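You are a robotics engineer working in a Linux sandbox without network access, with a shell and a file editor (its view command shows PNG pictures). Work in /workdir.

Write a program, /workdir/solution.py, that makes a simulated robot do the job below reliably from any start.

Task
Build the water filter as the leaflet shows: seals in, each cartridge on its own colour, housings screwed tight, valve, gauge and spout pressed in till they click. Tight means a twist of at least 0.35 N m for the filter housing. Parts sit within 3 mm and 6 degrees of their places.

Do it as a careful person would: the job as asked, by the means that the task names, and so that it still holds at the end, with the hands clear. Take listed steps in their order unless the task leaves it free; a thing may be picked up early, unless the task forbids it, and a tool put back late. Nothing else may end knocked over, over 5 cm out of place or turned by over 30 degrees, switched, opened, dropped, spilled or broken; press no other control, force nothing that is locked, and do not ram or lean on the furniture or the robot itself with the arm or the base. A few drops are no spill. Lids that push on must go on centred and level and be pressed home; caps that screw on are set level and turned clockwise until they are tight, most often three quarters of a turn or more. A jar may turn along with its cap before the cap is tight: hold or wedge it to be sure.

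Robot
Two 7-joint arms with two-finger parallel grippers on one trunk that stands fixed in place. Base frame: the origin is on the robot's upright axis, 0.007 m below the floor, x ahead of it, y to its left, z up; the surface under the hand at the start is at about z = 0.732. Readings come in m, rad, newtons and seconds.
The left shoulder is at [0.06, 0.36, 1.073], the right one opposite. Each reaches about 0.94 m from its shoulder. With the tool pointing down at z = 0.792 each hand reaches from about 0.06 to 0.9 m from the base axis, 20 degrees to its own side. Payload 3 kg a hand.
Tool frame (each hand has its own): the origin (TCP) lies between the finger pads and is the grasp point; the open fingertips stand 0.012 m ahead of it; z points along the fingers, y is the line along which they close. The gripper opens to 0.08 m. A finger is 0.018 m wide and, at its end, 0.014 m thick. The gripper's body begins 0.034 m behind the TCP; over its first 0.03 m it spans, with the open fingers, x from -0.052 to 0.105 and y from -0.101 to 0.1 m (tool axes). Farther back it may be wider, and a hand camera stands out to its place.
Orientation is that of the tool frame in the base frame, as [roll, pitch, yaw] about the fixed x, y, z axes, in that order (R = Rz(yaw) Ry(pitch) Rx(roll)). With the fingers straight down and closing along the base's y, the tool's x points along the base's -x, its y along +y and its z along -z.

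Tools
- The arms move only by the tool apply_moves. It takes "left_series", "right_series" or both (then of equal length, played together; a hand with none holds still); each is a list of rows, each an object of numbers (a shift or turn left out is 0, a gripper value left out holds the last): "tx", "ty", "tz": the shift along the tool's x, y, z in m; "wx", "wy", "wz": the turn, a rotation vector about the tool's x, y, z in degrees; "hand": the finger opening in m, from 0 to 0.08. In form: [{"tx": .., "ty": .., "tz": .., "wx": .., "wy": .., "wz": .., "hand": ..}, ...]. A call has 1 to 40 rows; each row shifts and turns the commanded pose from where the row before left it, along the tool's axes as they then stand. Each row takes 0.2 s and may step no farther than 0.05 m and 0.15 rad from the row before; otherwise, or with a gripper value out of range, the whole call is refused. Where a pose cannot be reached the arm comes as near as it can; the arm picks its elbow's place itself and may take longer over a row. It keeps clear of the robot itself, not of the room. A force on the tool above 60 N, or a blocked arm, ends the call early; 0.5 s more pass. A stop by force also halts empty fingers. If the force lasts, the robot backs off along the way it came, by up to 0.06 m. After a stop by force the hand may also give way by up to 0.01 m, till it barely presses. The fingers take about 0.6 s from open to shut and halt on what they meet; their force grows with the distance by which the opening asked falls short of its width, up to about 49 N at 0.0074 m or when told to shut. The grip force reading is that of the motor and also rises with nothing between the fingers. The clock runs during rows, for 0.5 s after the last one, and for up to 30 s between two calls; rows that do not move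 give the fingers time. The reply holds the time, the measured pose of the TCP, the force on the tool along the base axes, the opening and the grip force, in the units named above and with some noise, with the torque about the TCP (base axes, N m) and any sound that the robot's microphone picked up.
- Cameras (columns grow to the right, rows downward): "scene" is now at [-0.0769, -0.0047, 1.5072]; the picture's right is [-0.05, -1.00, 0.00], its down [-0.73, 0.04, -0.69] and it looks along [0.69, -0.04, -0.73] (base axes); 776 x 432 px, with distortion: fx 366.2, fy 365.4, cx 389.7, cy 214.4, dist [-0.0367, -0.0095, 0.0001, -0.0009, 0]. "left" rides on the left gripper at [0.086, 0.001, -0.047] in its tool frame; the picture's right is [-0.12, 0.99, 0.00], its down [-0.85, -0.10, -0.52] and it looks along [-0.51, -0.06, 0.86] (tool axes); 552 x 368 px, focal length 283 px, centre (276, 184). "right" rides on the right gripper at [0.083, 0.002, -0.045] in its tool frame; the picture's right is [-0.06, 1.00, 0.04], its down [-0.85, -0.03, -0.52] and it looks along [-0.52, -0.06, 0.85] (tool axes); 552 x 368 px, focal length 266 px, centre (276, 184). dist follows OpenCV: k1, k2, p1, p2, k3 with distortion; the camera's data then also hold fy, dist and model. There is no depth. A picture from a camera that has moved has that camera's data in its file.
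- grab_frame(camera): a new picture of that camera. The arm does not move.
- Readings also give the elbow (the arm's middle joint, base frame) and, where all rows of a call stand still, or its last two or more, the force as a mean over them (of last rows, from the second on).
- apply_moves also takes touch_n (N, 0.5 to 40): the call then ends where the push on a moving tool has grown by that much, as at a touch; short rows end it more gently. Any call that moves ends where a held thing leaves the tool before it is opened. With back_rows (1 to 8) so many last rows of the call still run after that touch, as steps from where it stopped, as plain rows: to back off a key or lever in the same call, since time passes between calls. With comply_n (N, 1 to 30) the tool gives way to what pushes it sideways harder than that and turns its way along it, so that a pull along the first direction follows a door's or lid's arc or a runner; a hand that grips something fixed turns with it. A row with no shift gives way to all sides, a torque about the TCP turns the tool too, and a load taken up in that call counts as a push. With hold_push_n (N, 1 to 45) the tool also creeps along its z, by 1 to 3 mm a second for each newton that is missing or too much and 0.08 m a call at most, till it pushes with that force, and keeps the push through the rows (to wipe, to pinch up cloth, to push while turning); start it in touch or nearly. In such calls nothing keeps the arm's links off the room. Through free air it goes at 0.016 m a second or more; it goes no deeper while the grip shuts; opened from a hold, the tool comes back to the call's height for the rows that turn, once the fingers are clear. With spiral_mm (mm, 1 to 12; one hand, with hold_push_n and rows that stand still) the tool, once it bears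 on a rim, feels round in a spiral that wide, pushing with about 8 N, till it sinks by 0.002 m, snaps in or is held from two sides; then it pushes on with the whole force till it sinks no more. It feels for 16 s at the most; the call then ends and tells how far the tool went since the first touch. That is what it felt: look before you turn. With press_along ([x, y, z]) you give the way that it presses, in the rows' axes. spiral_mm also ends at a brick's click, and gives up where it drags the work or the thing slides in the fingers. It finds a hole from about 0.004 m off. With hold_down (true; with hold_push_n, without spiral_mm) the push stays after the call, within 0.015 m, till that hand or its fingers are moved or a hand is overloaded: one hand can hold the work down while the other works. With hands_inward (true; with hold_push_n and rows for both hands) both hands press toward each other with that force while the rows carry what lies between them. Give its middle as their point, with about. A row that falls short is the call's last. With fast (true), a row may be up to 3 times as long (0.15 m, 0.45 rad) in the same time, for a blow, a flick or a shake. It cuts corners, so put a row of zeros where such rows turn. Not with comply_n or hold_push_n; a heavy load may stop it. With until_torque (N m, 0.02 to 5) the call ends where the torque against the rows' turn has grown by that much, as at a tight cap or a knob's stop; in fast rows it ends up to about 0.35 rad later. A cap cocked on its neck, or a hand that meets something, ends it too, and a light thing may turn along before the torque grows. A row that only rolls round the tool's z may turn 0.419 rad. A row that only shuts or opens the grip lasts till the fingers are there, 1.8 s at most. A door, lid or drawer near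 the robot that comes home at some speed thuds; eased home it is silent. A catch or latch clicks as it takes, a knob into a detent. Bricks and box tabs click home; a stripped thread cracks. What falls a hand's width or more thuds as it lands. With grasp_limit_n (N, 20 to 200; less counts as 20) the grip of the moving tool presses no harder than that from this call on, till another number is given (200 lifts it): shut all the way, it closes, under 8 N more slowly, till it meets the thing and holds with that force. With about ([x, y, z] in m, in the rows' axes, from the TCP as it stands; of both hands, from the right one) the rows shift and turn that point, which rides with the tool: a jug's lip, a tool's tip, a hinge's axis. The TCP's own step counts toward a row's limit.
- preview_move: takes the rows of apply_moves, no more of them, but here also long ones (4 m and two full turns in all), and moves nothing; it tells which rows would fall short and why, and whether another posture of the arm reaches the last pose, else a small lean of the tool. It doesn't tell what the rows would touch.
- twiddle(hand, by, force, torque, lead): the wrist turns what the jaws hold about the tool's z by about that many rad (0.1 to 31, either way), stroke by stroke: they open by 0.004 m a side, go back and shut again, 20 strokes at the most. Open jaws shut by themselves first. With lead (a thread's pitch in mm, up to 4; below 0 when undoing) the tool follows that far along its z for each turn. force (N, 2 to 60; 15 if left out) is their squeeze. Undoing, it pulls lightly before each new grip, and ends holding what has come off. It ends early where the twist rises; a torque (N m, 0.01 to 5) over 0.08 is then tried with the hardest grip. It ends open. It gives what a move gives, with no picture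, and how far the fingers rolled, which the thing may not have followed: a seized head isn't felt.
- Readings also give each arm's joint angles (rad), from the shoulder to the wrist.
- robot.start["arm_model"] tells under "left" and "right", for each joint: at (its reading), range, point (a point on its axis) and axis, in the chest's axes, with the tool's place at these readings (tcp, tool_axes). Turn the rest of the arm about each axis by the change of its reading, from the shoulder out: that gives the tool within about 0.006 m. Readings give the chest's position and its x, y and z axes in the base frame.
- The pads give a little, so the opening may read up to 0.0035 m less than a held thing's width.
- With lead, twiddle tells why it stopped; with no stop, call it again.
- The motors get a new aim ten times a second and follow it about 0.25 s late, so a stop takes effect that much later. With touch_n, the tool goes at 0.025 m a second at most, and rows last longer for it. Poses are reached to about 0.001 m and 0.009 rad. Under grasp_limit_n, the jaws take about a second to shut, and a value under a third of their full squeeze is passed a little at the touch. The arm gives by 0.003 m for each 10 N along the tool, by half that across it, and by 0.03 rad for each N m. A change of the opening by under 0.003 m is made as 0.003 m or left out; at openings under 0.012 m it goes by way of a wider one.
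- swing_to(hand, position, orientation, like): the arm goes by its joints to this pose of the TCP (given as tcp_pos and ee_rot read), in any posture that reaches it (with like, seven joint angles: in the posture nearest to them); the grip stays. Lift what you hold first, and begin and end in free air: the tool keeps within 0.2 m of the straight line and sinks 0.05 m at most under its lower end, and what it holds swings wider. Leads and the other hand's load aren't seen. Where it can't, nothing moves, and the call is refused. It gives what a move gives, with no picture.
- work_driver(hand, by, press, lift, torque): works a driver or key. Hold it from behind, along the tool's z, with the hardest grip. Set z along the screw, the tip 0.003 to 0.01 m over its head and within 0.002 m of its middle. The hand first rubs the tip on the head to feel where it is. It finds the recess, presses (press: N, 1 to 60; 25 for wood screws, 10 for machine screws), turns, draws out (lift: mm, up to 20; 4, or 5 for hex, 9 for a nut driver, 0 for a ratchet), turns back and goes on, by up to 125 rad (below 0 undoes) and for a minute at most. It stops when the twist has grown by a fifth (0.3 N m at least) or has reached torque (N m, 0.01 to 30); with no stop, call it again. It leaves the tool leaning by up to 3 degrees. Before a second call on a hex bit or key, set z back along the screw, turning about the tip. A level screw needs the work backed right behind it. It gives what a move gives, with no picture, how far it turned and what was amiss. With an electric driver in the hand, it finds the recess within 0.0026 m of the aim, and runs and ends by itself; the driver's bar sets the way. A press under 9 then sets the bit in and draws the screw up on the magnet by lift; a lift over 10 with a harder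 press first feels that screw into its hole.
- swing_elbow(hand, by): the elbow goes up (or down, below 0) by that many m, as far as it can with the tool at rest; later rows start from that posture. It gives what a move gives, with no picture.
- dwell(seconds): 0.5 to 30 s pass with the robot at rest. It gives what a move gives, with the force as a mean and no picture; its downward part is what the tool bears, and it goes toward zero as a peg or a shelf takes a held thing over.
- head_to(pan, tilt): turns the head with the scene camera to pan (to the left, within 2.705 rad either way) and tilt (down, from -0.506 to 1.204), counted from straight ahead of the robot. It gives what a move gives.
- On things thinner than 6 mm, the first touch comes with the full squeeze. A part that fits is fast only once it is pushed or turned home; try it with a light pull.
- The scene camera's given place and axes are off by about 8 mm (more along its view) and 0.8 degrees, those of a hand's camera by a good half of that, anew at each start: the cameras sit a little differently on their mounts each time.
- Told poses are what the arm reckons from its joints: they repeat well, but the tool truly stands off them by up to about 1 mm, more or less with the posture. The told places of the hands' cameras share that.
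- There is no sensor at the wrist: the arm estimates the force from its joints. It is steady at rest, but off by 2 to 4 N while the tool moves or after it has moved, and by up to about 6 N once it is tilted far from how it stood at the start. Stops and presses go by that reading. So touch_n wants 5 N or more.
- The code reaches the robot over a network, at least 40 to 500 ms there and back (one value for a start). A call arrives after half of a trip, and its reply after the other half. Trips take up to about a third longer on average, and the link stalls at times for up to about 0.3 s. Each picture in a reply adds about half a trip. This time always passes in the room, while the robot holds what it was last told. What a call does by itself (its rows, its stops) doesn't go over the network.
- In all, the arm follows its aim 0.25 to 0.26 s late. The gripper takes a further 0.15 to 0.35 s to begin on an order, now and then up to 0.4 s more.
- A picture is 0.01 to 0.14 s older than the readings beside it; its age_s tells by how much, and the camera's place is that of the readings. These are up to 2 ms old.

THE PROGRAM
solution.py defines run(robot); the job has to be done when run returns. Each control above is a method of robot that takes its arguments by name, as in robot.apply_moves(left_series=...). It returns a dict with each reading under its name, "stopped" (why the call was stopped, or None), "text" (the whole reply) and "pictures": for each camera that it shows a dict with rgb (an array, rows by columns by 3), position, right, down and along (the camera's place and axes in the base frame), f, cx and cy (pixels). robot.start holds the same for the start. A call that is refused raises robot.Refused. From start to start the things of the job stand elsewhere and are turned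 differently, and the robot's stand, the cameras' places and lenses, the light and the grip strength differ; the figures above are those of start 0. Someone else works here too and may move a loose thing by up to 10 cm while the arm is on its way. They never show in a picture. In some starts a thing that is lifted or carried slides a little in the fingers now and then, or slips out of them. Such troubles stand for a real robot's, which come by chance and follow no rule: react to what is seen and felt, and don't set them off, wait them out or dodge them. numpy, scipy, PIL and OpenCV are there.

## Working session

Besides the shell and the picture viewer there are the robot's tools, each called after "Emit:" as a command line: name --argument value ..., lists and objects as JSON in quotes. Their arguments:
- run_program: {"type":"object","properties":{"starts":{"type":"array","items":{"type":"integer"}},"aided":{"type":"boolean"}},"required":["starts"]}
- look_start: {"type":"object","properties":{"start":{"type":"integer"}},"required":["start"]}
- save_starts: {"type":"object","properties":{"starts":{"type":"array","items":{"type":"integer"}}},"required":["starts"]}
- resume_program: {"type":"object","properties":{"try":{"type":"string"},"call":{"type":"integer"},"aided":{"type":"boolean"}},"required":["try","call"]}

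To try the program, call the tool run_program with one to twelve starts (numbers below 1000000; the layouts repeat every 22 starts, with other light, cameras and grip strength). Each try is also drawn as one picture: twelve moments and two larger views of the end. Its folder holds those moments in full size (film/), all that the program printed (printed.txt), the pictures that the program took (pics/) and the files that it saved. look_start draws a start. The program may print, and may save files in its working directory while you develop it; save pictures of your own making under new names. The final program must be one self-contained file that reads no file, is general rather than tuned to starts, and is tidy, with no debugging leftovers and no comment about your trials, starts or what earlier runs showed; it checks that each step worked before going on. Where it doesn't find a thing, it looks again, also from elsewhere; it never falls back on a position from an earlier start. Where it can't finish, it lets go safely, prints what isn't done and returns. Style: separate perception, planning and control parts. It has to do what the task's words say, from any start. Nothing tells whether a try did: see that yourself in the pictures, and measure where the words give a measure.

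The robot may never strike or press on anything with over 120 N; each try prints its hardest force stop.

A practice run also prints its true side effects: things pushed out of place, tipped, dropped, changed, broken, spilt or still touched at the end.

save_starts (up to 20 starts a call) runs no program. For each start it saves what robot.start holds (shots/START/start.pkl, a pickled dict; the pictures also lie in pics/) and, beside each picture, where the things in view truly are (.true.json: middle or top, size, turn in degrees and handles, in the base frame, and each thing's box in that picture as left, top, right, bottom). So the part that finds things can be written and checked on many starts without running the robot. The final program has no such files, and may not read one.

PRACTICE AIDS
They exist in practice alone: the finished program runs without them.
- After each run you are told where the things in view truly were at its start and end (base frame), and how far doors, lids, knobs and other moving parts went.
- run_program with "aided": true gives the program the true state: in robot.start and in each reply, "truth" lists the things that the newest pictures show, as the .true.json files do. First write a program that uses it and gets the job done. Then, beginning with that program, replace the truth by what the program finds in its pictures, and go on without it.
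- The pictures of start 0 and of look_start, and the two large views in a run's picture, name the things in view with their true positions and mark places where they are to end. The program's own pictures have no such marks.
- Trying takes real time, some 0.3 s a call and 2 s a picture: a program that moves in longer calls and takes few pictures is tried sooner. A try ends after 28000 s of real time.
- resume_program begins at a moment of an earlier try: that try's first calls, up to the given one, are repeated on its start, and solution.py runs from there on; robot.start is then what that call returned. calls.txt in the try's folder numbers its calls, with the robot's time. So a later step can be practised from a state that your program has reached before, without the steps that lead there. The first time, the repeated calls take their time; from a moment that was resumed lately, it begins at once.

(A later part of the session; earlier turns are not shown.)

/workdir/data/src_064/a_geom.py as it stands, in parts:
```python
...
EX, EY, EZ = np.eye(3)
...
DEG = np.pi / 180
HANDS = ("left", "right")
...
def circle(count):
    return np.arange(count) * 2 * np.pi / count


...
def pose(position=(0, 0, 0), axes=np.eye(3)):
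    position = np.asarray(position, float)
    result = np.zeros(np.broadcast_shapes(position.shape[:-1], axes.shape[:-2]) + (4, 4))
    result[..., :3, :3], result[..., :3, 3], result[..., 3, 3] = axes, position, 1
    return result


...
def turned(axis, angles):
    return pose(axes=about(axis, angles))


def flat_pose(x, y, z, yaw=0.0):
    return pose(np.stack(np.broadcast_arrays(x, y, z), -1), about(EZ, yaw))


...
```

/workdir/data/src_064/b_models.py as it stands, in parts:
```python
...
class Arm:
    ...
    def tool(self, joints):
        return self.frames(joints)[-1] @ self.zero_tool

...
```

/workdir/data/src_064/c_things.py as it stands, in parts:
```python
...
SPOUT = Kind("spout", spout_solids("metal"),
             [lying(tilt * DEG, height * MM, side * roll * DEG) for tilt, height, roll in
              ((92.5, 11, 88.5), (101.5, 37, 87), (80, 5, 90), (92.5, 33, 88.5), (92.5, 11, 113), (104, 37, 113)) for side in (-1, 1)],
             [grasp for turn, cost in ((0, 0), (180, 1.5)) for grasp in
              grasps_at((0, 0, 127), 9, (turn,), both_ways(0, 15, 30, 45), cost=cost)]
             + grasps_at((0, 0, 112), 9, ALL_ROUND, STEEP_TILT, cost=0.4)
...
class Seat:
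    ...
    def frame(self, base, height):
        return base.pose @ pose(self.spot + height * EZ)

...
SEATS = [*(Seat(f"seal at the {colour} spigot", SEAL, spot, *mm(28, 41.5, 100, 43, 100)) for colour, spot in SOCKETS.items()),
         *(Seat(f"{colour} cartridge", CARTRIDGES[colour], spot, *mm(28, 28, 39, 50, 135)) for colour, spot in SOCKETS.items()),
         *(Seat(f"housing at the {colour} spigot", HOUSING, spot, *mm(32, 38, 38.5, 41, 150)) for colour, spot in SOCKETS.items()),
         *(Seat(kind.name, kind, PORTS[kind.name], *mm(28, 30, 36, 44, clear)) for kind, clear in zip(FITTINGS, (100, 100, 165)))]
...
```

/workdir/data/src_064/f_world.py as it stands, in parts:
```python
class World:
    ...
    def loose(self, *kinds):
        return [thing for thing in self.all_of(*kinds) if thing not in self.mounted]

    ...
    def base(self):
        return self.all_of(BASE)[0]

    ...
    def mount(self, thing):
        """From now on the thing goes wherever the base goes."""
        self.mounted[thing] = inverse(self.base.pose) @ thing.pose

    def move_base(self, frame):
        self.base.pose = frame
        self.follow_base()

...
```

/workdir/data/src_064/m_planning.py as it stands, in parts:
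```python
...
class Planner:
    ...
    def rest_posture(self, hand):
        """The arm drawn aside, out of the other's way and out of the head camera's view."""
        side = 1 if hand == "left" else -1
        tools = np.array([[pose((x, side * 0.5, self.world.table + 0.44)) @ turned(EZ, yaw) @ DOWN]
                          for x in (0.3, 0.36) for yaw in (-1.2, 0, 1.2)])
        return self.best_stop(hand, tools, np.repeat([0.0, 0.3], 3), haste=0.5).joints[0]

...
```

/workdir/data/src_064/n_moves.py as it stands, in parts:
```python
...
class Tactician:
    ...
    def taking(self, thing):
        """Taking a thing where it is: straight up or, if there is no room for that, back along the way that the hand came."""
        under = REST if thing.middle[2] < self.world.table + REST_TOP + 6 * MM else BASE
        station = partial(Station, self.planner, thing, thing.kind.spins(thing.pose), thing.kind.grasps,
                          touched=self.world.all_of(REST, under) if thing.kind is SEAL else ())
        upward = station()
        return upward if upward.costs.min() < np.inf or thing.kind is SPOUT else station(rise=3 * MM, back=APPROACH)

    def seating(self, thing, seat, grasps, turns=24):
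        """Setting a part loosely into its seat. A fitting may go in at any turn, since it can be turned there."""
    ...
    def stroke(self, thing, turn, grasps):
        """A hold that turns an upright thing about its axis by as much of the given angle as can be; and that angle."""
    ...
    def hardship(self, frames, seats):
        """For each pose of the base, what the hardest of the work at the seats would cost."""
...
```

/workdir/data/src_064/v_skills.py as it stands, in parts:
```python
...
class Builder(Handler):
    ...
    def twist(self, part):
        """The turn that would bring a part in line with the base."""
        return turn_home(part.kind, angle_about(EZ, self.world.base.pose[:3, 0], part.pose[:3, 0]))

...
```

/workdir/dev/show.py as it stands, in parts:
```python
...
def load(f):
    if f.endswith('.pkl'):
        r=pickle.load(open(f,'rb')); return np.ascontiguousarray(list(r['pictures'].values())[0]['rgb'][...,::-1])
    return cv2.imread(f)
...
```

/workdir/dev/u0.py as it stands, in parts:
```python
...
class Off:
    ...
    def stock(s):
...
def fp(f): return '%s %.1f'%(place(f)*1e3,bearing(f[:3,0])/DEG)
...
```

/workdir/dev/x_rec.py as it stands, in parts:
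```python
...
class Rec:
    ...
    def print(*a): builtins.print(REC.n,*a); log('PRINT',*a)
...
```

```bash
cd /workdir && cat src/h_search.py && grep -n "LEAFLET\|UNSEEN" -A3 src/c_things.py
```

```text
PROBES, CUBE = 32, 3 * MM
COCKED = [np.eye(4), *pose(axes=rotation(8 * DEG * heading(circle(8))))]
UNLIKELY, DOUBTFUL, LIKELY, CERTAIN = 0.05, 0.14, 0.28, 0.5


class Grid:
    """Square cells over a part of the table."""

    def __init__(self, low, high, step):
        self.low, self.step = np.array(low[:2]), step
        self.shape = tuple(int(count) + 1 for count in (np.array(high[:2]) - self.low) / step)

    def cells(self, points):
        cells = np.clip(np.round((points[..., :2] - self.low) / self.step), 0, np.array(self.shape) - 1).astype(int)
        return cells[..., 0], cells[..., 1]

    def points(self, height):
        x, y = np.indices(self.shape) * self.step + self.low[:, None, None]
        return np.stack([x, y, np.full(self.shape, height)], -1)


def leaflet_probes():
    """Points on both sides of the foot and of the two flanks of a leaflet's board."""
    along, up = np.linspace(-0.19, 0.19, 16)[:, None] * EX, np.linspace(0.023, 0.207, 9)[:, None] * EZ
    return [("paper", 2.0, apply(BOARD, along + 0.023 * EZ), apply(BOARD, along) - 0.018 * EY)] + [
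        ("paper", 1.0, apply(BOARD, up + side * 0.195 * EX), apply(BOARD, up + side * 0.225 * EX)) for side in (-1, 1)]


@cache
def probes(kind, rest):
    """For each colour of a resting thing: its weight, points within it and points just beside it."""
    if kind is LEAFLET:
        return leaflet_probes()
    frame, half = kind.rests[rest], kind.reach + 3 * kind.grain
    cells, solids = Grid((-half, -half), (half, half), kind.grain / 3).points(0), Thing(kind, frame).looks
    tops, feet = (np.array([side - side * solid.first_hit(apply(inverse(frame), cells + side * EZ), -side * frame[2, :3])
                            for solid in solids]) for side in (1, -1))
    uppermost = np.where(np.isfinite(tops.max(0)), tops.argmax(0), -1)
    groups = []
    for colour in sorted({solid.colour for solid in solids}):
        patch = np.isin(uppermost, [index for index, solid in enumerate(solids) if solid.colour == colour])
        depth = ndimage.distance_transform_edt(patch)
        if depth.max() < 2:
            continue
        distance, nearest = ndimage.distance_transform_edt(~patch, return_indices=True)
        sets = []
        for zone in (depth >= min(depth.max(), 2), (distance >= 3) & (distance <= 5)):
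            chosen = np.random.default_rng(0).permutation(np.argwhere(zone))[:PROBES].T
            owners = tuple(nearest[:, chosen[0], chosen[1]])
            top, foot = (heights[(uppermost[owners], *owners)] for heights in (tops, feet))
            shares = np.resize((0.95, 0.5, 0.95, 0.25), len(top))
            sets.append(cells[tuple(chosen)] + (foot + shares * (top - foot))[:, None] * EZ)
        groups.append((colour, patch.sum() ** 0.25, *sets))
    return groups


def peaks(values, window, least):
    """The highest values within windows, with their indices, the best first. The first axis wraps round."""
    tops = ndimage.maximum_filter(values, window, mode=("wrap", "nearest", "nearest"))
    return sorted(((values[tuple(cell)], cell) for cell in np.argwhere((values == tops) & (values > least))), key=score_of, reverse=True)


class Search:
    """Looks over a part of the table for resting things, by the colours that all views agree on."""

    def __init__(self, views, world, low, high):
        self.views, self.world, self.low, self.high = views, world, low, high
        self.scenes = [view.scene(world.things) for view in views]

    def layers(self, grid, colour, height, alone=False):
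        """For each view, how much it shows a colour at each cell of a level grid and whether it shows the cell at all.

        Nothing shows before a known thing that may look the same.
        """
        points = grid.points(height).astype(np.float32)
        distinct = ~np.isin(COLOURS, ("paper", colour, "white" if colour in ("table", "paper", "metal") else ""))
        distinct[COLOURS.index("table")] = True
        for view, (depths, behind) in zip(self.views, self.scenes):
            flat = view.flattened(np.dstack([view.colours[colour], depths * distinct[behind]]), grid, height)
            ahead = points @ view.pose[:3, 2].astype(np.float32) - np.float32(place(view.pose) @ view.pose[:3, 2])
            yield flat[..., 0], flat[..., 1] > np.maximum(ahead - 0.006, 8 if alone else 0.01)

    def agreement(self, grid, colour, height):
        values, seen = map(np.array, zip(*self.layers(grid, colour, height)))
        count = seen.sum(0, dtype=np.float32)
        if colour == "table":
            value = (values * seen).max(0) * ramp(count, -0.5, min(len(self.views), 2))
        else:
            value = np.exp((np.log(values + 0.08) * seen).sum(0) / np.maximum(count, 1)) - 0.08
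        trust = count / (count + 0.7)
        return np.dstack([value * trust, trust])

    def candidates(self, kind, rests):
        """The likeliest poses of a kind, among the given ways in which it may rest."""
        grid, found = Grid(self.low, self.high, kind.grain), []
        rim, (lines, columns) = int(1.5 * kind.reach / grid.step) + 5, grid.shape

        @cache
        def layer(colour, level):
            return np.pad(self.agreement(grid, colour, self.world.table + 2 * grid.step * level), ((rim,), (rim,), (0,)))

        def mean(colour, points, yaw, unseen):
            total = np.zeros(grid.shape + (2,), np.float32)
            for line, column, level in np.round(points @ about(EZ, yaw).T / grid.step / (1, 1, 2) + (rim, rim, 0)).astype(int):
                total += layer(colour, level)[line:line + lines, column:column + columns]
            return (total[..., 0] + unseen * 0.15 * len(points)) / (total[..., 1] + 0.15 * len(points))

        def match(groups, yaw):
            total = sum(weight * np.log(np.maximum(mean(colour, inner, yaw, 0) - mean(colour, outer, yaw, 0.3), 0) + 0.1)
                        for colour, weight, inner, outer in groups)
            return (np.exp(total / sum(group[1] for group in groups)) - 0.1) * on_top

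        on_top = ramp(mean("table", 1.4 * kind.reach * heading(circle(PROBES)), 0, 0), *((0, 0.25) if kind is LEAFLET else (0.2, 0.65)))
        for index in rests:
            rest, apart = kind.rests[index], int(0.6 * kind.reach / grid.step) | 1
            yaws = circle(1 if kind.round and abs(rest[2, 2]) > 0.99 else min(int(3 * kind.reach / grid.step), 72))
            scores = (match(probes(kind, index), yaw) for yaw in yaws)
            best = peaks(np.fromiter(scores, (np.float32, grid.shape), len(yaws)), (len(yaws) // 4 | 1, apart, apart), 0.06)
            for rank, (score, (turn, *cell)) in enumerate(best[:20]):
                frame = flat_pose(*(grid.low + grid.step * np.array(cell)), self.world.table, yaws[turn]) @ rest
                found.append((score / (3 + rank + 2 * index), score, Thing(kind, frame)))
        return [guess[1:] for guess in sorted(found, key=score_of, reverse=True)]

    def sift(self, guesses):
        """Of the first guesses those that stand clear of the known things, each slid into place, the best first."""
        known = self.world.things
        free = itertools.islice((guess for guess in guesses if not any(map(guess[1].overlaps, known))), 20)
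        found = [(score if thing.kind is LEAFLET else score ** 0.5 * slide(thing, self.views, known, thing.kind.reach / 20, (8, 8, 0)),
                  thing) for score, thing in free]
        return sorted(found, key=score_of, reverse=True)

    def best(self, guesses, **doubt):
        """Fits the first guesses, and gives the best with its credit."""
        known, best = self.world.things, (0.0, 0.0, None)
        for score, thing in guesses[:5]:
            reach = min(0.2 * thing.kind.reach, 0.025)
            for share in (1, 0.5):
                fit_resting(thing, self.views, known, share * reach, shift=1.5 * reach / MM, **doubt)
            if not any(map(thing.overlaps, known)):
                trust = credit(thing, self.views, known)
                best = max(best, (trust * np.sqrt(score), trust, thing), key=score_of)
            if best[1] > CERTAIN:
                break
        return best[1:]

    def find(self, kind):
        """The best supported resting thing of a kind that is not known yet, with its credit."""
        result = self.best(self.sift(self.candidates(kind, range(min(kind.usual, len(kind.rests))))))
        if result[0] < LIKELY and len(kind.rests) > kind.usual:
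            trust, thing = self.best(self.sift(self.candidates(kind, range(kind.usual, len(kind.rests)))))
            result = max(result, (0.6 * trust, thing), key=score_of)
        return result

    def in_block(self):
        """The spout as it stands in its block, with its credit. Chrome shows faintly, so a fit at the very hole counts threefold."""
        known, spouts = self.world.things, []
        for block in self.world.all_of(BLOCK):
            fit_resting(block, self.views, known, 4 * MM)
            spouts += [Thing(SPOUT, frame) for frame in block.pose @ SPOUT_IN_BLOCK]
        exact = [(3 * credit(spout, self.views, known), spout) for spout in spouts]
        return max([*exact, self.best([(1, replace(spout)) for spout in spouts], tilt=3)], key=score_of)

    def volume(self, colour):
        """How well the views agree on a colour in each cube of the space just over the table; and the place of the first cube."""
        grid = Grid(self.low, self.high, CUBE)
        layers = [self.agreement(grid, colour, self.world.table + level * CUBE)[..., 0] for level in range(34)]
        return np.dstack(layers) ** 2, np.array([*grid.low, self.world.table])

    def patches(self, kind, count):
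        """The points in space round which the views agree best on a kind's most telling colour."""
        (volume, origin), balls = self.volume(kind.mark.colour), kind.mark.balls()
        size = (balls[:, :3].std(0).max() + balls[:, 3].mean() / 2) / CUBE
        volume = ndimage.gaussian_filter(volume, size, mode="constant") - ndimage.gaussian_filter(volume, 2 * size)
        return [origin + CUBE * cell for _, cell in peaks(volume, 9, 0.1 * volume.max())[:count]]

    def settle(self, things):
        """Fits guesses that may lie any way, and gives the best with its credit."""
        known, found = self.world.things, [(0.0, None)]
        for thing in things:
            for share in (0.2, 0.1):
                fit([Unknown(thing, 5, 20)], self.views, known, share * thing.kind.reach)
            lifted = Thing(thing.kind, raised(thing.pose, 3 * MM))
            if thing.kind.lowest(lifted.pose) > self.world.table and not any(map(lifted.overlaps, known)):
                found.append((credit(thing, self.views, known), thing))
        return max(found, key=score_of)

    def scattered(self, kind):
        """Guesses at a thing that lies any way round the patches of its colour, each slid into place, the best first."""
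        turns, guesses = pose(axes=Rotation.random(200 if kind.round else 600, random_state=0).as_matrix()), []
        if len(kind.solids) == 1:
            turns = turns[turns[:, 2, 2] > 0]
        for point, turn in itertools.product(self.patches(kind, 2), turns):
            thing = Thing(kind, pose(point) @ turn @ pose(-kind.mark.balls()[:, :3].mean(0)))
            if -8 * MM < kind.lowest(thing.pose) - self.world.table < COLLAR_TOP + 8 * MM:
                guesses.append((slide(thing, self.views, self.world.things, kind.reach / 14, (2, 2, 2)), thing))
        return sorted(guesses, key=score_of, reverse=True)

    def rings(self, count=100000):
        """Guesses at a seal that lies any way: of random rings through red cubes, those that are reddest all round."""
        (volume, origin), random = self.volume("red"), np.random.default_rng(0)
        cubes = random.choice(np.argwhere(volume >= 0.3 * volume.max()), count)
        leans = random.laplace(0, 0.3, (count, 3)) * (1, 1, 0)
        frames = pose(origin + CUBE * cubes, rotation(leans)) @ turned(EZ, random.uniform(-np.pi, np.pi, count)) @ pose(SEAL_RADIUS * EX)
        points = (apply(frames, SEAL_RADIUS * heading(circle(16))) - origin) / CUBE
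        scores = np.sqrt(ndimage.map_coordinates(ndimage.maximum_filter(volume, 2), points.T, order=1)).mean(0)
        return [(scores[index], Thing(SEAL, frames[index])) for index in np.argsort(-scores)[:20]]

    def tumbled(self, kind):
        """The best supported thing of a kind in any pose, lying on or leaning against something, with its credit."""
        if kind is SPOUT:
            guesses = self.sift(self.candidates(kind, range(kind.usual, len(kind.rests))))
        else:
            guesses = self.rings() if kind is SEAL else self.scattered(kind)
        trust, best = self.settle(thing for _, thing in guesses[:20])
        shakes = pose(kind.middle, rotation(np.random.default_rng(0).normal(0, (0.15, 0.15, 0.6), (12, 3)))) @ pose(-kind.middle)
        return max((trust, best), self.settle(Thing(kind, best.pose @ shake) for shake in shakes if best), key=score_of)

    def in_seat(self, seat):
        """The part that best fits the views in a seat, at any depth, turned any way or cocked, with its credit."""
        known, kind, found = self.world.things, seat.kind, []
        heights = spread((seat.loose - seat.home) / 2, 5 * MM) + (seat.loose + seat.home) / 2
        for height, turn in itertools.product(heights, COCKED if kind is HOUSING else turned(EZ, circle(1 if kind.round else 12))):
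            part = Thing(kind, seat.frame(self.world.base, height) @ turn)
            fit([on_table(part, 1.5, 20, 6, 8)], self.views, known)
            found.append((credit(part, self.views, known) * (kind is SEAL or seat.holds(self.world.base, part, 2)), part))
        return max(found, key=score_of)

    def clutter(self):
        """Where something stands that has no model."""
        grid = Grid(self.low, self.high, 5 * MM)
        shares = []
        for colour in ("table", "paper"):
            values, seen = map(np.array, zip(*self.layers(grid, colour, self.world.table + 0.03, alone=True)))
            shares.append(((values * seen).sum(0) + 0.2 * (colour == "table")) / (seen.sum(0) + 0.2))
        taken, points = shares[0] < 0.55, grid.points(self.world.table + 0.015)
        for thing in self.world.things:
            taken &= thing.kind.distance(apply(inverse(thing.pose), points)) > 0.014
        taken = ndimage.binary_opening(ndimage.binary_closing(taken, iterations=2), iterations=3)
        wide = ndimage.binary_opening(taken, iterations=13)
        tall = ndimage.binary_opening(taken & (shares[1] > 0.3), iterations=7)
        return Clutter(grid, {0.04: taken & ~wide, 0.14: tall})


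class Clutter:
    """Upright blocks of given heights over cells of a grid."""

    def __init__(self, grid, blocks):
        self.grid = grid
        self.gaps = {height: ndimage.distance_transform_edt(~cells) * grid.step - 8 * MM
                     for height, cells in blocks.items() if cells.any()}

    def distance(self, points, height):
        cells = self.grid.cells(points)
        return np.min([np.maximum(gaps[cells], height - top) for top, gaps in self.gaps.items()], axis=0, initial=np.inf)
232:LEAFLET = Kind("leaflet", [Box(mm(-210, 0, 0), mm(210, 2, 303), "paper", BOARD),
233-                           Box(mm(-210, -94, 0), mm(210, 96, 2), "paper")], [np.eye(4)],
234-               bulk=[Box(mm(-140, -30, 0), mm(140, 0, 240), "paper", pose(mm(0, 96, 0)) @ turned(EX, 10 * DEG)),
235-                     Box(mm(-210, -94, 0), mm(210, 96, 12), "paper")])
236:UNSEEN = Kind("space not yet seen", [Box((0.22, -0.9, 0), (1.4, 0.9, 0.29), "clear")], [np.eye(4)])
237-
238-
239-@dataclass(eq=False)
```

```bash
cd /workdir && cat src/v_skills.py
```

```text
PRESS_GRASP = replace(FINGERTIPS, frame=raised(FINGERTIPS.frame, 4 * MM))
CAP_GRASPS = [grasp for grasp in HOUSING.grasps if grasp.tilt < DEG]
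# With a pad flat on the end of its outlet, the valve cannot roll between the fingers.
SQUARE_GRASPS = [replace(grasp, cost=grasp.cost + 2 * (abs(grasp.frame[0, 1]) < 0.99)) for grasp in VALVE.grasps]
STROKE, FREE_TURN = 4.3, 11.0
SNUG, TIGHT = 0.45, 0.7
HOVER = 3 * MM
TAPS = MM * np.vstack([1.7 * heading(circle(6)), 3.2 * heading(circle(10))])
TRIALS = 8


class Handler:
    """Takes, moves and leaves things."""

    def __init__(self, robot):
        self.rig, self.world = Rig(robot), World(NOMINAL_TABLE)
        self.planner = Planner(self.world, self.rig.limbs)
        self.tactician, self.mover = Tactician(self.planner), Mover(self.rig, self.planner)
        self.scout = Scout(self.rig, self.tactician, self.mover)

    def come_to(self, thing, hold, opening):
        """Brings the open hand before a thing and looks at it; gives the hold's poses for where it truly is."""
        self.rig.grip(hold.hand, opening)
        self.mover.go(hold.hand, hold.joints[0], hold.tools[0], hold.joints)
        expected = thing.pose
        self.scout.refresh(thing, [self.scout.view(hold.hand)])
        return thing.pose @ inverse(expected) @ hold.tools

    def close_on(self, thing, hold, tool):
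        rig, hand = self.rig, hold.hand
        rig.limbs[hand].grasp = hold.grasp
        if rig.line(hand, *(backed(tool, distance) for distance in mm(40, 6, 4, 2, 0)), touch_n=FEEL):
            rig.feel(hand, tool, step=2 * MM)
        if gap(rig.limbs[hand].tool, tool)[0] > 4 * MM:
            raise Failure(f"the fingers met something on their way to the {thing.kind.name}")
        if not -4 * MM < rig.grip(hand, 0) - hold.grasp.width < 3 * MM:
            raise Failure(f"the {thing.kind.name} is not properly between the fingers")

    def let_go(self, hand):
        limb = self.rig.limbs[hand]
        limb.load = None
        if limb.opening > EMPTY:
            self.rig.grip(hand, self.planner.freest_opening(limb.tool, max(limb.grasp.release, limb.opening + 6 * MM)))
        limb.grasp = None
        self.rig.line(hand, backed(limb.tool, APPROACH))

    def take(self, thing, hold):
        tools = self.come_to(thing, hold, hold.grasp.opening)
        self.close_on(thing, hold, raised(tools[1], -hold.grasp.sink))
        self.rig.limbs[hold.hand].load = thing
        if self.rig.line(hold.hand, tools[2], step=0.015):
            raise Failure(f"the {thing.kind.name} did not come along")

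    def set_down(self, hold):
        self.mover.go(hold.hand, hold.joints[2], hold.tools[2], hold.joints)
        self.rig.feel(hold.hand, raised(hold.tools[1], 8 * MM), BUMP)
        self.rig.feel(hold.hand, raised(hold.tools[1], -1 * MM), step=2 * MM)
        self.let_go(hold.hand)

    def free_hands(self):
        """Lets go of what is gripped where it stands, and sets down what is carried."""
        for hand, limb in self.rig.limbs.items():
            if limb.load:
                height = limb.load.kind.lowest(limb.load.pose) - self.world.table
                self.rig.line(hand, raised(limb.tool, np.clip(0.15 - height, 0, 0.11)), step=0.02)
                hold = self.tactician.unloading(limb.load, hand, limb.grasp)
                if hold:
                    self.set_down(hold)
                else:
                    self.rig.feel(hand, raised(limb.tool, -height - 0.11), step=2 * MM)
            if limb.grasp:
                self.let_go(hand)

    def shove(self, hold):
        rig = self.rig
        rig.grip(hold.hand, 0)
        self.mover.go(hold.hand, hold.joints[0], hold.tools[0], hold.joints)
        if not rig.feel(hold.hand, hold.tools[1]):
            rig.feel(hold.hand, hold.tools[-2])
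        rig.line(hold.hand, backed(rig.limbs[hold.hand].tool, APPROACH))

    def draw_base(self, handle, hold):
        """Moves the base by a handle, with its weight taken off the table."""
        base, limb = self.world.base, self.rig.limbs[hold.hand]
        tools = self.come_to(base, hold, hold.grasp.release)
        self.close_on(handle, hold, tools[1])
        start = limb.tool
        self.rig.line(hold.hand, *raised(tools[1:-1], (4 if handle is base else 9) * MM), tools[-2], step=8 * MM)
        end = limb.tool @ inverse(start) @ base.pose
        self.world.move_base(flat_pose(*place(end)[:2], self.world.table, bearing(end[:3, 0])))
        self.let_go(hold.hand)
        self.scout.refind_base(self.scout.circle_base())


class Builder(Handler):
    """Puts the filter together."""

    def __init__(self, robot):
        super().__init__(robot)
        self.parts, self.done, self.screwed, self.clicked = {}, [], set(), set()
        self.latest, self.loosened = None, False

    def choose(self, seat, reluctance):
        """A loose part for a seat, the hold to take it in, and the hold to set it down in if it has to be taken anew.

        Housings that are hard to take go first, and so do seals that lie high, since they may lie on another.
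        Where the tall spout keeps the hands from another fitting, it is stood loosely in its port ahead of time.
        """
        loose = self.world.loose(seat.kind)
        if seat.kind is HOUSING:
            loose.sort(key=lambda thing: -self.tactician.taking(thing).costs.min())
        elif seat.kind is SEAL:
            loose.sort(key=lambda thing: -carried(thing.pose, SEAL.balls)[:, 2].max())
        loose.sort(key=lambda thing: seat.distance(self.world.base, thing) > 0.06)
        for thing in loose:
            self.latest = thing
            if seat.kind in FITTINGS and not self.scout.relocate(thing):
                raise Failure(f"the {seat.name} is not where it was")
            hold, detour = self.tactician.pick(thing, seat, reluctance)
            if hold:
                return thing, hold, detour
        if loose and seat.kind in (VALVE, GAUGE) and SPOUT_PORT not in self.parts:
            self.set_in(self.fetch(SPOUT_PORT), SPOUT_PORT)
            return self.choose(seat, reluctance)
        if loose:
            self.lay_bare(self.latest)
        raise Failure(f"no {seat.kind.name} can be {'taken as it lies' if loose else 'seen'}")

    def lay_bare(self, thing):
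        """Pushes a part that the fingers cannot get round into the open, or else lays aside the part that is in the way."""
        if hold := self.tactician.shove(thing):
            self.shove(hold)
        elif clearing := self.tactician.clearing(thing):
            self.latest, hold, leaving = clearing
            self.take(self.latest, hold)
            self.set_down(leaving)

    def fetch(self, seat):
        """Gets a part into a hand that can set it into the seat, and gives that hand."""
        for detours in range(4):
            thing, hold, detour = self.choose(seat, DETOUR * detours)
            self.take(thing, hold)
            if not detour:
                return hold.hand
            self.set_down(detour)
        raise Failure(f"the {seat.kind.name} cannot be got into a useful hold")

    def bring_over(self, hand, seat):
        """Carries a part over its seat; gives its turn about the seat's axis, and the watcher if the other hand can watch."""
        limb = self.rig.limbs[hand]
        for _ in range(3):
            hold = self.tactician.seating(limb.load, seat, [limb.grasp]).best(only(hand))
            if not hold:
                break
            spin = inverse(seat.frame(self.world.base, seat.loose)) @ hold.frame
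            self.mover.go(hand, hold.joints[2], hold.tools[2], hold.joints)
            watcher = self.scout.watch(hold, seat)
            self.scout.measure_load(hand, watcher)
            shift, turn = gap(hold.grasp.frame, limb.grasp.frame)
            if shift < 5 * MM and turn < 8 * DEG:
                return spin, watcher
        raise Failure(f"the {seat.kind.name} has slid too far in the fingers")

    def line_up(self, hand, seat, spin, watcher):
        """Brings a part's foot straight over the mouth of its seat. A seal, being limp, may hang as it does."""
        limb, base, start = self.rig.limbs[hand], self.world.base, self.world.base.pose
        for _ in range(4):
            spin = pose(axes=(inverse(base.pose) @ limb.load.pose)[:3, :3]) if seat.kind is SEAL else spin
            heights = (max(self.height(limb.load), seat.mouth + 5 * MM), seat.mouth + 5 * MM)
            aims = [self.rig.aim_for(hand, seat.frame(base, height) @ spin @ limb.grasp.frame) for height in heights]
            if self.rig.line(hand, *aims, touch_n=BUMP) and self.rig.feel(hand, aims[1], BUMP):
                raise Failure(f"the {seat.kind.name} met something on its way down")
            self.scout.measure_load(hand, watcher)
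            if gap(start, base.pose)[0] > 10 * MM:
                raise Failure(f"the base moves away under the {seat.kind.name}")
            miss = inverse(seat.frame(base, heights[1]) @ spin) @ limb.load.pose
            if norm(miss[:2, 3]) < 1 * MM and (seat.kind is SEAL or angle_between(miss[:3, 2], EZ) < 2 * DEG):
                break

    def height(self, part):
        return part.pose[2, 3] - self.world.base.pose[2, 3]

    def finger_room(self, hand):
        """How far a hand may sink before its fingers come close to the collars."""
        limb = self.rig.limbs[hand]
        balls = carried(limb.tool, finger_balls(limb.opening))
        return (balls[:, 2] - balls[:, 3]).min() - self.world.table - COLLAR_TOP - 2 * MM

    def lower_into(self, hand, seat, gently):
        """Lowers a part into its seat, feeling for the hole if need be: in a spiral, or gently by taps that cannot press it home."""
        rig, part, above = self.rig, self.rig.limbs[hand].load, self.rig.aims[hand]
        drop = max(seat.loose + (HOVER if seat.kind in FITTINGS else -8 * MM) - self.height(part), -self.finger_room(hand))
        rig.feel(hand, raised(above, drop), step=1.5 * MM)
        for aim in shifted(above, TAPS) if gently else ():
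            if self.height(part) > seat.inside:
                rig.line(hand, raised(rig.aims[hand], aim[2, 3] - rig.aims[hand][2, 3]), aim)
                rig.feel(hand, raised(aim, drop), step=1.5 * MM)
        if self.height(part) > seat.inside and not gently:
            rig.feel_for_hole(hand, 3 * MM)

    def set_in(self, hand, seat):
        """Sets the part that a hand holds loosely into its seat. A fitting must not click while it faces the wrong way."""
        rig, part = self.rig, self.rig.limbs[hand].load
        spin, watcher = self.bring_over(hand, seat)
        astray = seat.kind in FITTINGS and (seat.kind.round or spin[0, 0] < 0.999)
        along_pads = unit(np.cross(EZ, (spin @ rig.limbs[hand].grasp.frame)[:3, 1]))
        for index, offset in enumerate(mm(0, 0, 2.5, -2.5, 5, -5)):
            self.line_up(hand, seat, shifted(spin, offset * along_pads), watcher)
            above = rig.aims[hand]
            self.lower_into(hand, seat, gently=astray and index == 0)
            if self.height(part) < seat.inside and norm(place(rig.limbs[hand].tool - above)[:2]) < 4.5 * MM:
                self.parts[seat] = part
                rig.limbs[hand].load = None
                self.world.mount(part)
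                return self.let_go(hand)
            rig.line(hand, above)
            self.scout.measure_load(hand, watcher)
        raise Failure(f"the {seat.name} does not go in")

    def put_home(self, part, seat, height):
        part.pose = seat.frame(self.world.base, height) @ turned(EZ, -self.twist(part))
        self.world.mount(part)

    def twist(self, part):
        """The turn that would bring a part in line with the base."""
        return turn_home(part.kind, angle_about(EZ, self.world.base.pose[:3, 0], part.pose[:3, 0]))

    def check_seated(self, part, seat):
        self.put_home(part, seat, seat.home)
        self.scout.inspect(part, seat)
        if self.height(part) - seat.home > 3.5 * MM:
            raise Failure(f"the {seat.name} sits too high")
        if seat.kind in FITTINGS and abs(self.twist(part)) > 6 * DEG:
            raise Failure(f"the {seat.name} faces the wrong way")
        self.put_home(part, seat, seat.home)

    def centre_seal(self, hand, above):
        """Closes the fingers to a seal's width just over its collar, which pushes it off the rim."""
        self.rig.line(hand, above)
        self.rig.grip(hand, 76 * MM)
        self.rig.line(hand, raised(above, -1 * MM - self.finger_room(hand)), step=3 * MM)
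        self.rig.grip(hand, 58 * MM)
        self.rig.grip(hand, 64 * MM)
        self.rig.line(hand, above)
        self.rig.grip(hand, PRESS_GRASP.opening)

    def press_seal(self, seal, seat):
        """Pushes a seal down with both fingertips, crosswise by turns, till they have met the floor twice running."""
        top, floored = seat.mouth + 3 * MM, 0
        self.put_home(seal, seat, top)
        hold, _ = self.tactician.stroke(seal, np.pi / 2, [PRESS_GRASP])
        tools = self.come_to(self.world.base, hold, PRESS_GRASP.opening)[1:-1]
        limb = self.rig.limbs[hold.hand]
        for way, force in zip([tools[:1]] + [tools, tools[::-1]] * 3, (25, 25, 32, 36, 36, 36, 36)):
            self.rig.line(hold.hand, *way)
            bottom = raised(way[-1], seat.home - top)
            self.rig.press(hold.hand, bottom, force)
            short = limb.tool[2, 3] - bottom[2, 3]
            floored = floored + 1 if short < 2 * MM else 0
            if floored == 2:
                break
            if short > 8 * MM:
                self.centre_seal(hold.hand, way[-1])
        self.rig.line(hold.hand, way[-1], backed(way[-1], APPROACH))
        if floored < 2:
            raise Failure("the seal does not go down")

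    def tighten(self, hand, seat, room, eyes):
        """Turns a gripped housing on slowly, bearing down on it so that the base stays put.

        It is tight once the twist has stopped it twice running, or once the base turns along even so.
        Tells whether that came about within the room that the wrist has.
        """
        snug = False
        while room > 0.1:
            self.rig.bear_down(hand, 18)
            angle, step, torque = (0.2, 0.025, TIGHT) if snug else (0.6, 0.05, SNUG)
            rolled, stopped = self.rig.roll(hand, min(room, angle), step, until_torque=torque)
            if self.scout.base_turn(eyes, seat, rolled) > 4 * DEG or stopped and snug:
                return True
            room, snug = room - max(rolled, step), stopped
        return False

    def screw(self, housing, seat):
        """Turns a housing down its thread, stroke by stroke, till it is tight."""
        rig, lean = self.rig, housing.pose[:3, 2] * (1, 1, 0)
        self.put_home(housing, seat, np.clip(self.height(housing), seat.home, seat.loose))
        hold, stroke = self.tactician.stroke(housing, -STROKE, CAP_GRASPS)
        hand, stroke = hold.hand, -stroke
        start = self.come_to(self.world.base, hold, hold.grasp.release)[1]
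        eyes = [hand, other(hand)] if self.scout.watch(hold, seat) else [hand]
        if norm(lean) > 4.5 * DEG:
            self.close_on(housing, hold, shifted(start, HOUSING_HEIGHT * lean))
            rig.line(hand, raised(start, 5 * MM), start, step=3 * MM)
        else:
            self.close_on(housing, hold, start)
        free = FREE_TURN * (seat not in self.screwed)
        self.screwed.add(seat)
        for _ in range(int(2 * FREE_TURN / stroke) + 2):
            if free > 0.1:
                rig.bear_down(hand, 6)
                rolled, stopped = rig.roll(hand, free / np.ceil(free / stroke), until_torque=TIGHT)
                free = 0.0 if stopped else free - rolled
            elif self.tighten(hand, seat, stroke, eyes):
                return self.let_go(hand)
            rig.grip(hand, hold.grasp.release)
            level = max(rig.limbs[hand].tool[2, 3], (seat.frame(self.world.base, seat.home) @ hold.grasp.frame)[2, 3])
            rolled = (angle_about(-EZ, start[:3, 0], rig.aims[hand][:3, 0]) + 1) % (2 * np.pi) - 1
            rig.line(hand, raised(start, level - start[2, 3]) @ turned(EZ, rolled))
            rig.roll(hand, -rolled)
            rig.grip(hand, 0)
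        raise Failure("the housing does not come tight")

    def press_fitting(self, part, seat):
        """Turns a fitting in its port, stroke by stroke and a little lifted, till it faces as in the leaflet, and presses it home."""
        self.put_home(part, seat, seat.loose)
        for _ in range(12):
            self.scout.inspect(part, seat)
            self.put_home(part, seat, seat.loose)
            twist = self.twist(part)
            aligned = abs(twist) < 8 * DEG
            hold, angle = self.tactician.stroke(part, twist, SQUARE_GRASPS if aligned and part.kind is VALVE else part.kind.grasps)
            tools = self.come_to(self.world.base, hold, hold.grasp.release)
            self.close_on(part, hold, tools[1])
            self.rig.line(hold.hand, *raised(tools[1:-1], HOVER + 1 * MM), raised(tools[-2], HOVER / 2), step=1.5 * MM)
            part.pose = part.pose @ turned(EZ, angle)
            self.world.mount(part)
            if aligned and angle == twist:
                self.rig.press_till_click(hold.hand)
                if not self.rig.clicks:
                    raise Failure(f"the {seat.name} did not click")
                self.clicked.add(seat)
                return self.let_go(hold.hand)
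            self.let_go(hold.hand)
        raise Failure(f"the {seat.name} cannot be turned the right way")

    def make_reachable(self, seat):
        """Moves the base where the work is hard to reach: by a collar or a port at first, later by the middle housing."""
        kinds = FITTINGS if seat.kind in FITTINGS else (HOUSING,)
        seats = [ahead for ahead in SEATS if ahead.kind in kinds and ahead not in self.done]
        handle = self.parts[HANDLE] if HANDLE in self.done else self.world.base
        hold = self.tactician.drag(handle, seats)
        if hold:
            self.loosened = HANDLE in self.done
            self.draw_base(handle, hold)
        if self.loosened and self.tactician.overreach(self.world.base.pose[None], [HANDLE])[0] < 3:
            self.screw(self.parts[HANDLE], HANDLE)
            self.loosened = False

    def fill(self, seat):
        self.make_reachable(seat)
        if seat not in self.parts:
            self.set_in(self.fetch(seat), seat)
        part = self.parts[seat]
        if seat.kind is SEAL:
            self.press_seal(part, seat)
        elif seat.kind is HOUSING:
            self.screw(part, seat)
        elif seat.kind in FITTINGS and seat not in self.clicked:
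            self.press_fitting(part, seat)
        self.check_seated(part, seat)

    def recover(self, seat):
        self.free_hands()
        self.world.mounted.pop(self.parts.pop(seat, None), None)
        part = self.scout.review((self.latest or self.world.base).middle, seat)
        if part:
            self.parts[seat] = part
            self.world.mount(part)

    def attempt(self, seat):
        self.rig.clicks, self.planner.mishaps = 0, []
        for trial in range(TRIALS):
            try:
                if trial:
                    self.recover(seat)
                return self.fill(seat)
            except Failure as failure:
                print(f"{seat.name}: {failure}")
                self.planner.mishaps += [limb.tool for limb in self.rig.limbs.values()]
        raise Failure(f"the {seat.name} could not be fitted")

    def build(self):
        self.scout.take_stock()
        for seat in SEATS:
            self.attempt(seat)
            self.done.append(seat)

    def withdraw(self):
        self.free_hands()
        for hand in HANDS * 2:
            self.mover.park(hand)


def run(robot):
    builder = Builder(robot)
    for step in (builder.build, builder.withdraw):
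        try:
            step()
        except Failure as failure:
            print(f"Stopped: {failure}.")
    undone = [seat.name for seat in SEATS if seat not in builder.done]
    print(f"Not done: {', '.join(undone)}." if undone else "The water filter is built.")
```

```bash
cd /workdir && ls shots | sort -n | tr '\n' ' '; echo; python - <<'E'
import json,glob,os,numpy as np
for s in sorted(os.listdir('shots'),key=lambda x:(int(x)%22,int(x))):
    T={}
    for f in glob.glob(f'shots/{s}/pics/*.true.json'):
        d=json.load(open(f))
        items=d if isinstance(d,list) else d.get('things',d)
        if isinstance(items,dict): items=[dict(name=k,**v) for k,v in items.items()]
        for t in items: T[t['name']]=t
    if s=='0': print(list(T)); print(T[list(T)[0]])
    out=[]
    for n,t in T.items():
        if any(k in n.lower() for k in ('leaflet','sheet','towel','side','page','instr','card')):
            p=t.get('middle') or t.get('top')
            out.append('%s %s %s'%(n[:14],np.round(p,2),t.get('turn',t.get('turn_deg'))))
    print(int(s)%22,s,' | '.join(out))
E
```

```text
0 1 2 3 4 5 6 7 8 9 10 11 12 13 14 15 16 17 18 19 20 21 22 29 31 35 41 42 44 51 57 64 227 228 240 252 261 277 
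['filter base', 'red seal', 'white sediment cartridge', 'black carbon cartridge', 'orange mineral cartridge', 'filter housing', 'inlet valve', 'pressure gauge', 'swan neck spout', 'fittings block', 'cardamom cup']
{'name': 'filter base', 'centre': [0.551, 0.109, 0.757], 'size': [0.27, 0.128, 0.05], 'yaw': 156.0, 'tilt': 0, 'foot_top_z': [0.732, 0.782], 'box': [159, 0, 288, 208]}Traceback (most recent call last):
  File "<stdin>", line 14, in <module>
    return _wrapfunc(a, 'round', decimals=decimals, out=out)
    return _wrapit(obj, method, *args, **kwds)
    result = getattr(arr, method)(*args, **kwds)
TypeError: unsupported operand type(s) for *: 'NoneType' and 'float'
```

```bash
cd /workdir && ls runs/069_start277 runs/069_start277/film runs/069_start261; cat runs/069_start277/calls.txt | tail -12 | cut -c1-250; cat runs/069_start261/printed.txt; cat src/t_rig.py
```

```text
runs/069_start261:
calls.txt
film
film.png
pics
printed.txt
solution.py

runs/069_start277:
calls.txt
film
film.png
pics
printed.txt
solution.py

runs/069_start277/film:
00_0s.png
01_5s.png
02_20s.png
03_26s.png
04_32s.png
05_39s.png
06_80s.png
07_87s.png
08_94s.png
09_102s.png
10_117s.png
11_123s.png
37 96.6 s swing_to
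38 96.8 s grab_frame
39 102.0 s swing_to
40 102.2 s grab_frame
41 104.6 s swing_to
42 104.8 s grab_frame
43 109.4 s apply_moves
44 111.3 s swing_to
45 114.2 s swing_to
46 117.3 s swing_to
47 120.5 s swing_to
48 122.7 s swing_to
housing at the black spigot: the housing is not where it was
spout: no hand can turn the spout
spout: no hand can turn the spout
spout: no hand can turn the spout
spout: no hand can turn the spout
spout: no hand can turn the spout
spout: no hand can turn the spout
spout: no hand can turn the spout
spout: no hand can turn the spout
Stopped: the spout could not be fitted.
Not done: spout.


# ======================================================================================
# Control
# ======================================================================================

ROW_SHIFT, ROW_TURN, ROW_ROLL, CALL_ROWS = 0.045, 0.14, 0.41, 40
GIVE = 0.15 * MM
FEEL, BUMP = 8.0, 12.0
EMPTY = 1.5 * MM


class Refusal(Failure):
    """The robot would not do what it was told."""


def plain(values):
    return [float(value) for value in values]


def roll_pitch_yaw(frame):
    """The angles of a pose. At a pitch of a quarter turn they are not unique, which does no harm."""
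    with warnings.catch_warnings():
        warnings.simplefilter("ignore")
        return plain(Rotation.from_matrix(frame[:3, :3]).as_euler("xyz"))


def row(shift=(0, 0, 0), turn=(0, 0, 0)):
    return dict(zip(("tx", "ty", "tz", "wx", "wy", "wz"), plain([*shift, *np.degrees(turn)])))


def rows_between(start, end, step=ROW_SHIFT):
    distance, angle = gap(start, end)
    poses = blend(start, end, np.linspace(0, 1, int(max(distance / step, angle / ROW_TURN)) + 2))
    return [row(place(move), rotvec(move[:3, :3])) for move in inverse(poses[:-1]) @ poses[1:]]


class Rig:
    """The robot's controls in terms of poses; keeps the limbs up to date with every reply."""

    def __init__(self, robot):
        self.robot, self.clicks = robot, 0
        self.limbs = {hand: Limb(Arm(robot.start, hand), None, None, 0.0) for hand in HANDS}
        self.note(robot.start)
        self.aims = {hand: limb.tool for hand, limb in self.limbs.items()}

    def note(self, reply):
        self.reply = reply
        self.clicks += any("heard" in line and ("snap" in line or "click" in line) for line in reply["text"].lower().splitlines())
        for hand, limb in self.limbs.items():
            limb.joints, limb.opening = np.array(reply[f"{hand}_joint angles"]), reply[f"{hand}_width"]
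            limb.put(pose(reply[f"{hand}_tcp_pos"], Rotation.from_euler("xyz", reply[f"{hand}_ee_rot"]).as_matrix()))

    def force(self, hand):
        return np.array(self.reply[f"{hand}_contact_force"])

    def call(self, name, **arguments):
        try:
            self.note(getattr(self.robot, name)(**arguments))
        except self.robot.Refused as refusal:
            raise Refusal(f"{name} was refused: {refusal}") from None
        for hand, limb in self.limbs.items():
            if limb.load and (limb.opening < EMPTY or "left the tool" in str(self.reply["stopped"])):
                lost, limb.load, limb.opening, self.aims[hand] = limb.load, None, 0.0, limb.tool
                raise Failure(f"the {lost.kind.name} slipped out of the fingers")
        return self.reply["stopped"]

    def swing(self, hand, joints, tool=None, splits=4):
        """Goes to a posture by the joints, in pieces short enough for the hand and its load to keep to the planned way."""
        limb = self.limbs[hand]
        tool = limb.arm.tool(joints) if tool is None else tool
        way = place(limb.arm.tool(limb.joints + np.linspace(0, 1, 9)[:, None] * (joints - limb.joints)))
        bulge = norm(np.cross(way - way[0], unit(way[-1] - way[0]))).max()
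        dip, most = min(way[0, 2], way[-1, 2]) - way[:, 2].min(), 0.95 if limb.load else np.inf
        if bulge < 0.12 and dip < 0.03 and np.abs(joints - limb.joints).max() < most and self.try_swing(hand, joints, tool):
            self.aims[hand] = limb.tool if self.reply["stopped"] else tool
        elif not splits:
            self.line(hand, tool)
        else:
            self.swing(hand, (limb.joints + joints) / 2, None, splits - 1)
            self.swing(hand, joints, tool, splits - 1)
        if self.reply["stopped"]:
            raise Failure(f"the {hand} arm was stopped on its way: {self.reply['stopped']}")

    def try_swing(self, hand, joints, tool):
        try:
            self.call("swing_to", hand=hand, position=plain(place(tool)), orientation=roll_pitch_yaw(tool), like=plain(joints))
        except Refusal:
            return False
        return True

    def play(self, hand, rows, **options):
        """Runs rows and tells why they were stopped, if they were."""
        for start in range(0, len(rows), CALL_ROWS):
            if self.call("apply_moves", **{f"{hand}_series": rows[start:start + CALL_ROWS]}, **options):
                break
        return self.reply["stopped"]

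    def line(self, hand, *goals, step=ROW_SHIFT, **options):
        """Moves the tool straight from pose to pose and tells why it was stopped, if it was."""
        rows = [piece for start, end in zip((self.aims[hand], *goals), goals) for piece in rows_between(start, end, step)]
        stopped = self.play(hand, rows, **options)
        self.aims[hand] = self.limbs[hand].tool if stopped else goals[-1]
        return stopped

    def feel(self, hand, goal, force=FEEL, step=ROW_SHIFT):
        """Moves the tool straight to a pose or till it touches something. A touch counts once it comes twice at one place."""
        for _ in range(5):
            before = self.limbs[hand].tool
            if not self.line(hand, goal, step=step, touch_n=force):
                return False
            if gap(before, self.limbs[hand].tool)[0] < 1.5 * MM:
                break
        return True

    def aim_for(self, hand, goal):
        """The aim that brings the tool to a nearby pose, given the little by which it now misses its aim."""
        return goal @ inverse(self.limbs[hand].tool) @ self.aims[hand]

    def feel_for_hole(self, hand, width):
        limb = self.limbs[hand]
        self.play(hand, [{}] * 3, hold_push_n=8, spiral_mm=width / MM, press_along=plain(-limb.tool[2, :3]))
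        self.aims[hand] = limb.tool

    def bear_down(self, hand, force):
        """Presses with a tool that points down and is held where it is."""
        aim = self.aims[hand]
        self.line(hand, raised(aim, self.limbs[hand].tool[2, 3] - aim[2, 3] - 3.3 * GIVE * force))

    def press(self, hand, goal, force):
        """Pushes a tool that points down towards a pose with about the given force."""
        self.line(hand, raised(goal, -2.3 * GIVE * force), step=2.5 * MM, touch_n=force)

    def press_till_click(self, hand):
        """Presses a gripped part straight down, harder step by step and yielding sideways, till it clicks or will not."""
        limb, start, idle, clicks = self.limbs[hand], self.aims[hand], self.force(hand), self.clicks
        origin, slant = place(limb.tool), -EZ
        for depth in np.arange(4, 40, 2.5) * MM:
            if self.line(hand, shifted(start, depth * slant)) or self.clicks > clicks or norm(self.force(hand)) > 50:
                break
            slant = slant + (GIVE * (self.force(hand) - idle) + origin - place(limb.tool)) * (1, 1, 0) / depth
        self.line(hand, raised(start, limb.tool[2, 3] - origin[2]))

    def roll(self, hand, angle, step=ROW_ROLL, **options):
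        """Rolls the tool about its own axis; tells how far it got and why it was stopped, if it was."""
        limb, count = self.limbs[hand], int(abs(angle) / step) + 1
        tool, wrist = limb.tool, limb.joints[6]
        stopped = self.play(hand, [row(turn=angle / count * EZ)] * count, **options)
        about_right = np.sign(angle) * abs(limb.joints[6] - wrist)
        rolled = about_right + wrap(angle_about(tool[:3, 2], tool[:3, 0], limb.tool[:3, 0]) - about_right)
        self.aims[hand] = limb.tool if stopped else self.aims[hand] @ turned(EZ, angle)
        return rolled, stopped

    def grip(self, hand, opening):
        """Moves the fingers and tells how far apart they then are."""
        if self.play(hand, [{"hand": float(min(opening, MAX_OPENING))}]):
            self.aims[hand] = self.limbs[hand].tool
            raise Failure(f"the {hand} fingers were stopped: {self.reply['stopped']}")
        return self.limbs[hand].opening

    def picture(self, camera):
        return self.robot.grab_frame(camera=camera)["pictures"][camera]
```

```bash
cd /workdir && cat > dev/w1.py <<'E'
exec(open('/workdir/dev/u0.py').read())
import time
o=Off('069_start261'); o.stock(); w=o.w; b=o.b; T=b.tactician; P=b.planner
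for t in w.things: print(t.kind.name,fp(t.pose))
for i in range(11): o.seat(i)
b.done=list(SEATS[:11])
for h in HANDS:
    l=b.rig.limbs[h]; l.joints=P.rest_posture(h); l.tool=l.arm.tool(l.joints)
w.move_base(flat_pose(.751,.037,w.table,42*DEG))
seat=SEATS[11]
print('hardship',T.hardship(w.base.pose[None],[seat]))
sp=w.loose(SPOUT)[0]
st=T.seating(sp,seat,SPOUT.grasps); tk=T.taking(sp)
print('spins',circle(24)/DEG)
print('any',st.costs.min((0,2))); print('direct',(st.costs+tk.least).min((0,2)))
o.seat(11,True)
for spin in range(-180,180,15):
    sp.pose=seat.frame(w.base,seat.loose)@turned(EZ,spin*DEG); w.mount(sp)
    t0=time.time()
    try:
        h,a=T.stroke(sp,b.twist(sp),SPOUT.grasps); print(spin,round(b.twist(sp)/DEG),h.hand,round(h.cost,1),round(a/DEG),round(time.time()-t0,1),flush=True)
    except Failure as f: print(spin,round(b.twist(sp)/DEG),f,flush=True)
E
OMP_NUM_THREADS=1 timeout 300 python dev/w1.py; grep -n "def turn_home" -A12 src/c_things.py; grep -n "SPOUT" src/c_things.py
```

```text
base [757.405 -79.531 720.012] 118.3
leaflet [ 464.748 -153.234  720.012] 99.1
block [619.41  220.18  720.012] -85.2
seal [ 602.216 -101.168  734.012] -0.0
seal [ 617.412 -175.514  734.012] 0.0
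seal [582.527  -9.889 734.012] 0.0
rest [601.449 -95.635 720.012] -77.5
housing [991.046 121.036 748.712] -2.2
housing [464.787 333.7   748.712] -163.5
housing [625.484 109.969 748.712] -162.9
black cartridge [877.788  35.82  720.012] 0.0
white cartridge [ 763.313 -266.442  720.012] -0.0
orange cartridge [ 680.455 -300.048  720.012] 0.0
valve [878.535 204.07  729.012] -122.2
gauge [588.733 106.175 724.312] 176.4
spout [549.738 213.333 726.512] 94.8
leaflet [ 560.829 -631.273  720.012] 103.3
hardship [4.733]
spins [  0.  15.  30.  45.  60.  75.  90. 105. 120. 135. 150. 165. 180. 195. 210. 225. 240. 255. 270. 285. 300. 315. 330. 345.]
any [2.367   inf   inf   inf   inf   inf   inf   inf   inf   inf   inf   inf   inf   inf   inf   inf 4.509 3.372 7.084 5.632 5.253 5.141 4.623 4.253]
direct [5.918   inf   inf   inf   inf   inf   inf   inf   inf   inf   inf   inf   inf   inf   inf   inf 8.423 5.543 8.968 7.516 7.137 7.025 6.507 6.137]
-180 180 no hand can turn the spout
-165 165 no hand can turn the spout
-150 150 no hand can turn the spout
-135 135 no hand can turn the spout
-120 120 left 7.1 22 1.1
-105 105 left 8.8 13 1.2
-90 90 left 6.4 68 0.9
-75 75 left 5.0 56 0.7
-60 60 left 4.9 45 0.7
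-45 45 left 5.0 34 0.6
-30 30 left 5.0 22 0.6
-15 15 left 4.6 15 0.5
0 0 left 2.7 0 0.2
15 -15 no hand can turn the spout
30 -30 no hand can turn the spout
45 -45 no hand can turn the spout
60 -60 no hand can turn the spout
75 -75 no hand can turn the spout
90 -90 no hand can turn the spout
105 -105 no hand can turn the spout
120 240 no hand can turn the spout
135 225 no hand can turn the spout
150 210 no hand can turn the spout
165 195 no hand can turn the spout
297:def turn_home(kind, spin):
298-    """The turn that brings a part in its seat back in line with the base. The spout's neck cannot pass the housing beside it."""
299-    limit = bearing(SOCKETS["orange"] - PORTS["spout"]) if kind is SPOUT else np.pi
300-    return (limit - spin) % (2 * np.pi) - limit
220:SPOUT = Kind("spout", spout_solids("metal"),
229:SPOUT_IN_BLOCK = turned(EZ, circle(2)) @ pose(mm(-1, 70, 6.5)) @ turned(EY, 3 * DEG)
289:BARRELS, FITTINGS = (HOUSING, *CARTRIDGES.values()), (VALVE, GAUGE, SPOUT)
294:HANDLE, SPOUT_PORT = (next(seat for seat in SEATS if seat.kind is kind) for kind in (HOUSING, SPOUT))
299:    limit = bearing(SOCKETS["orange"] - PORTS["spout"]) if kind is SPOUT else np.pi
```

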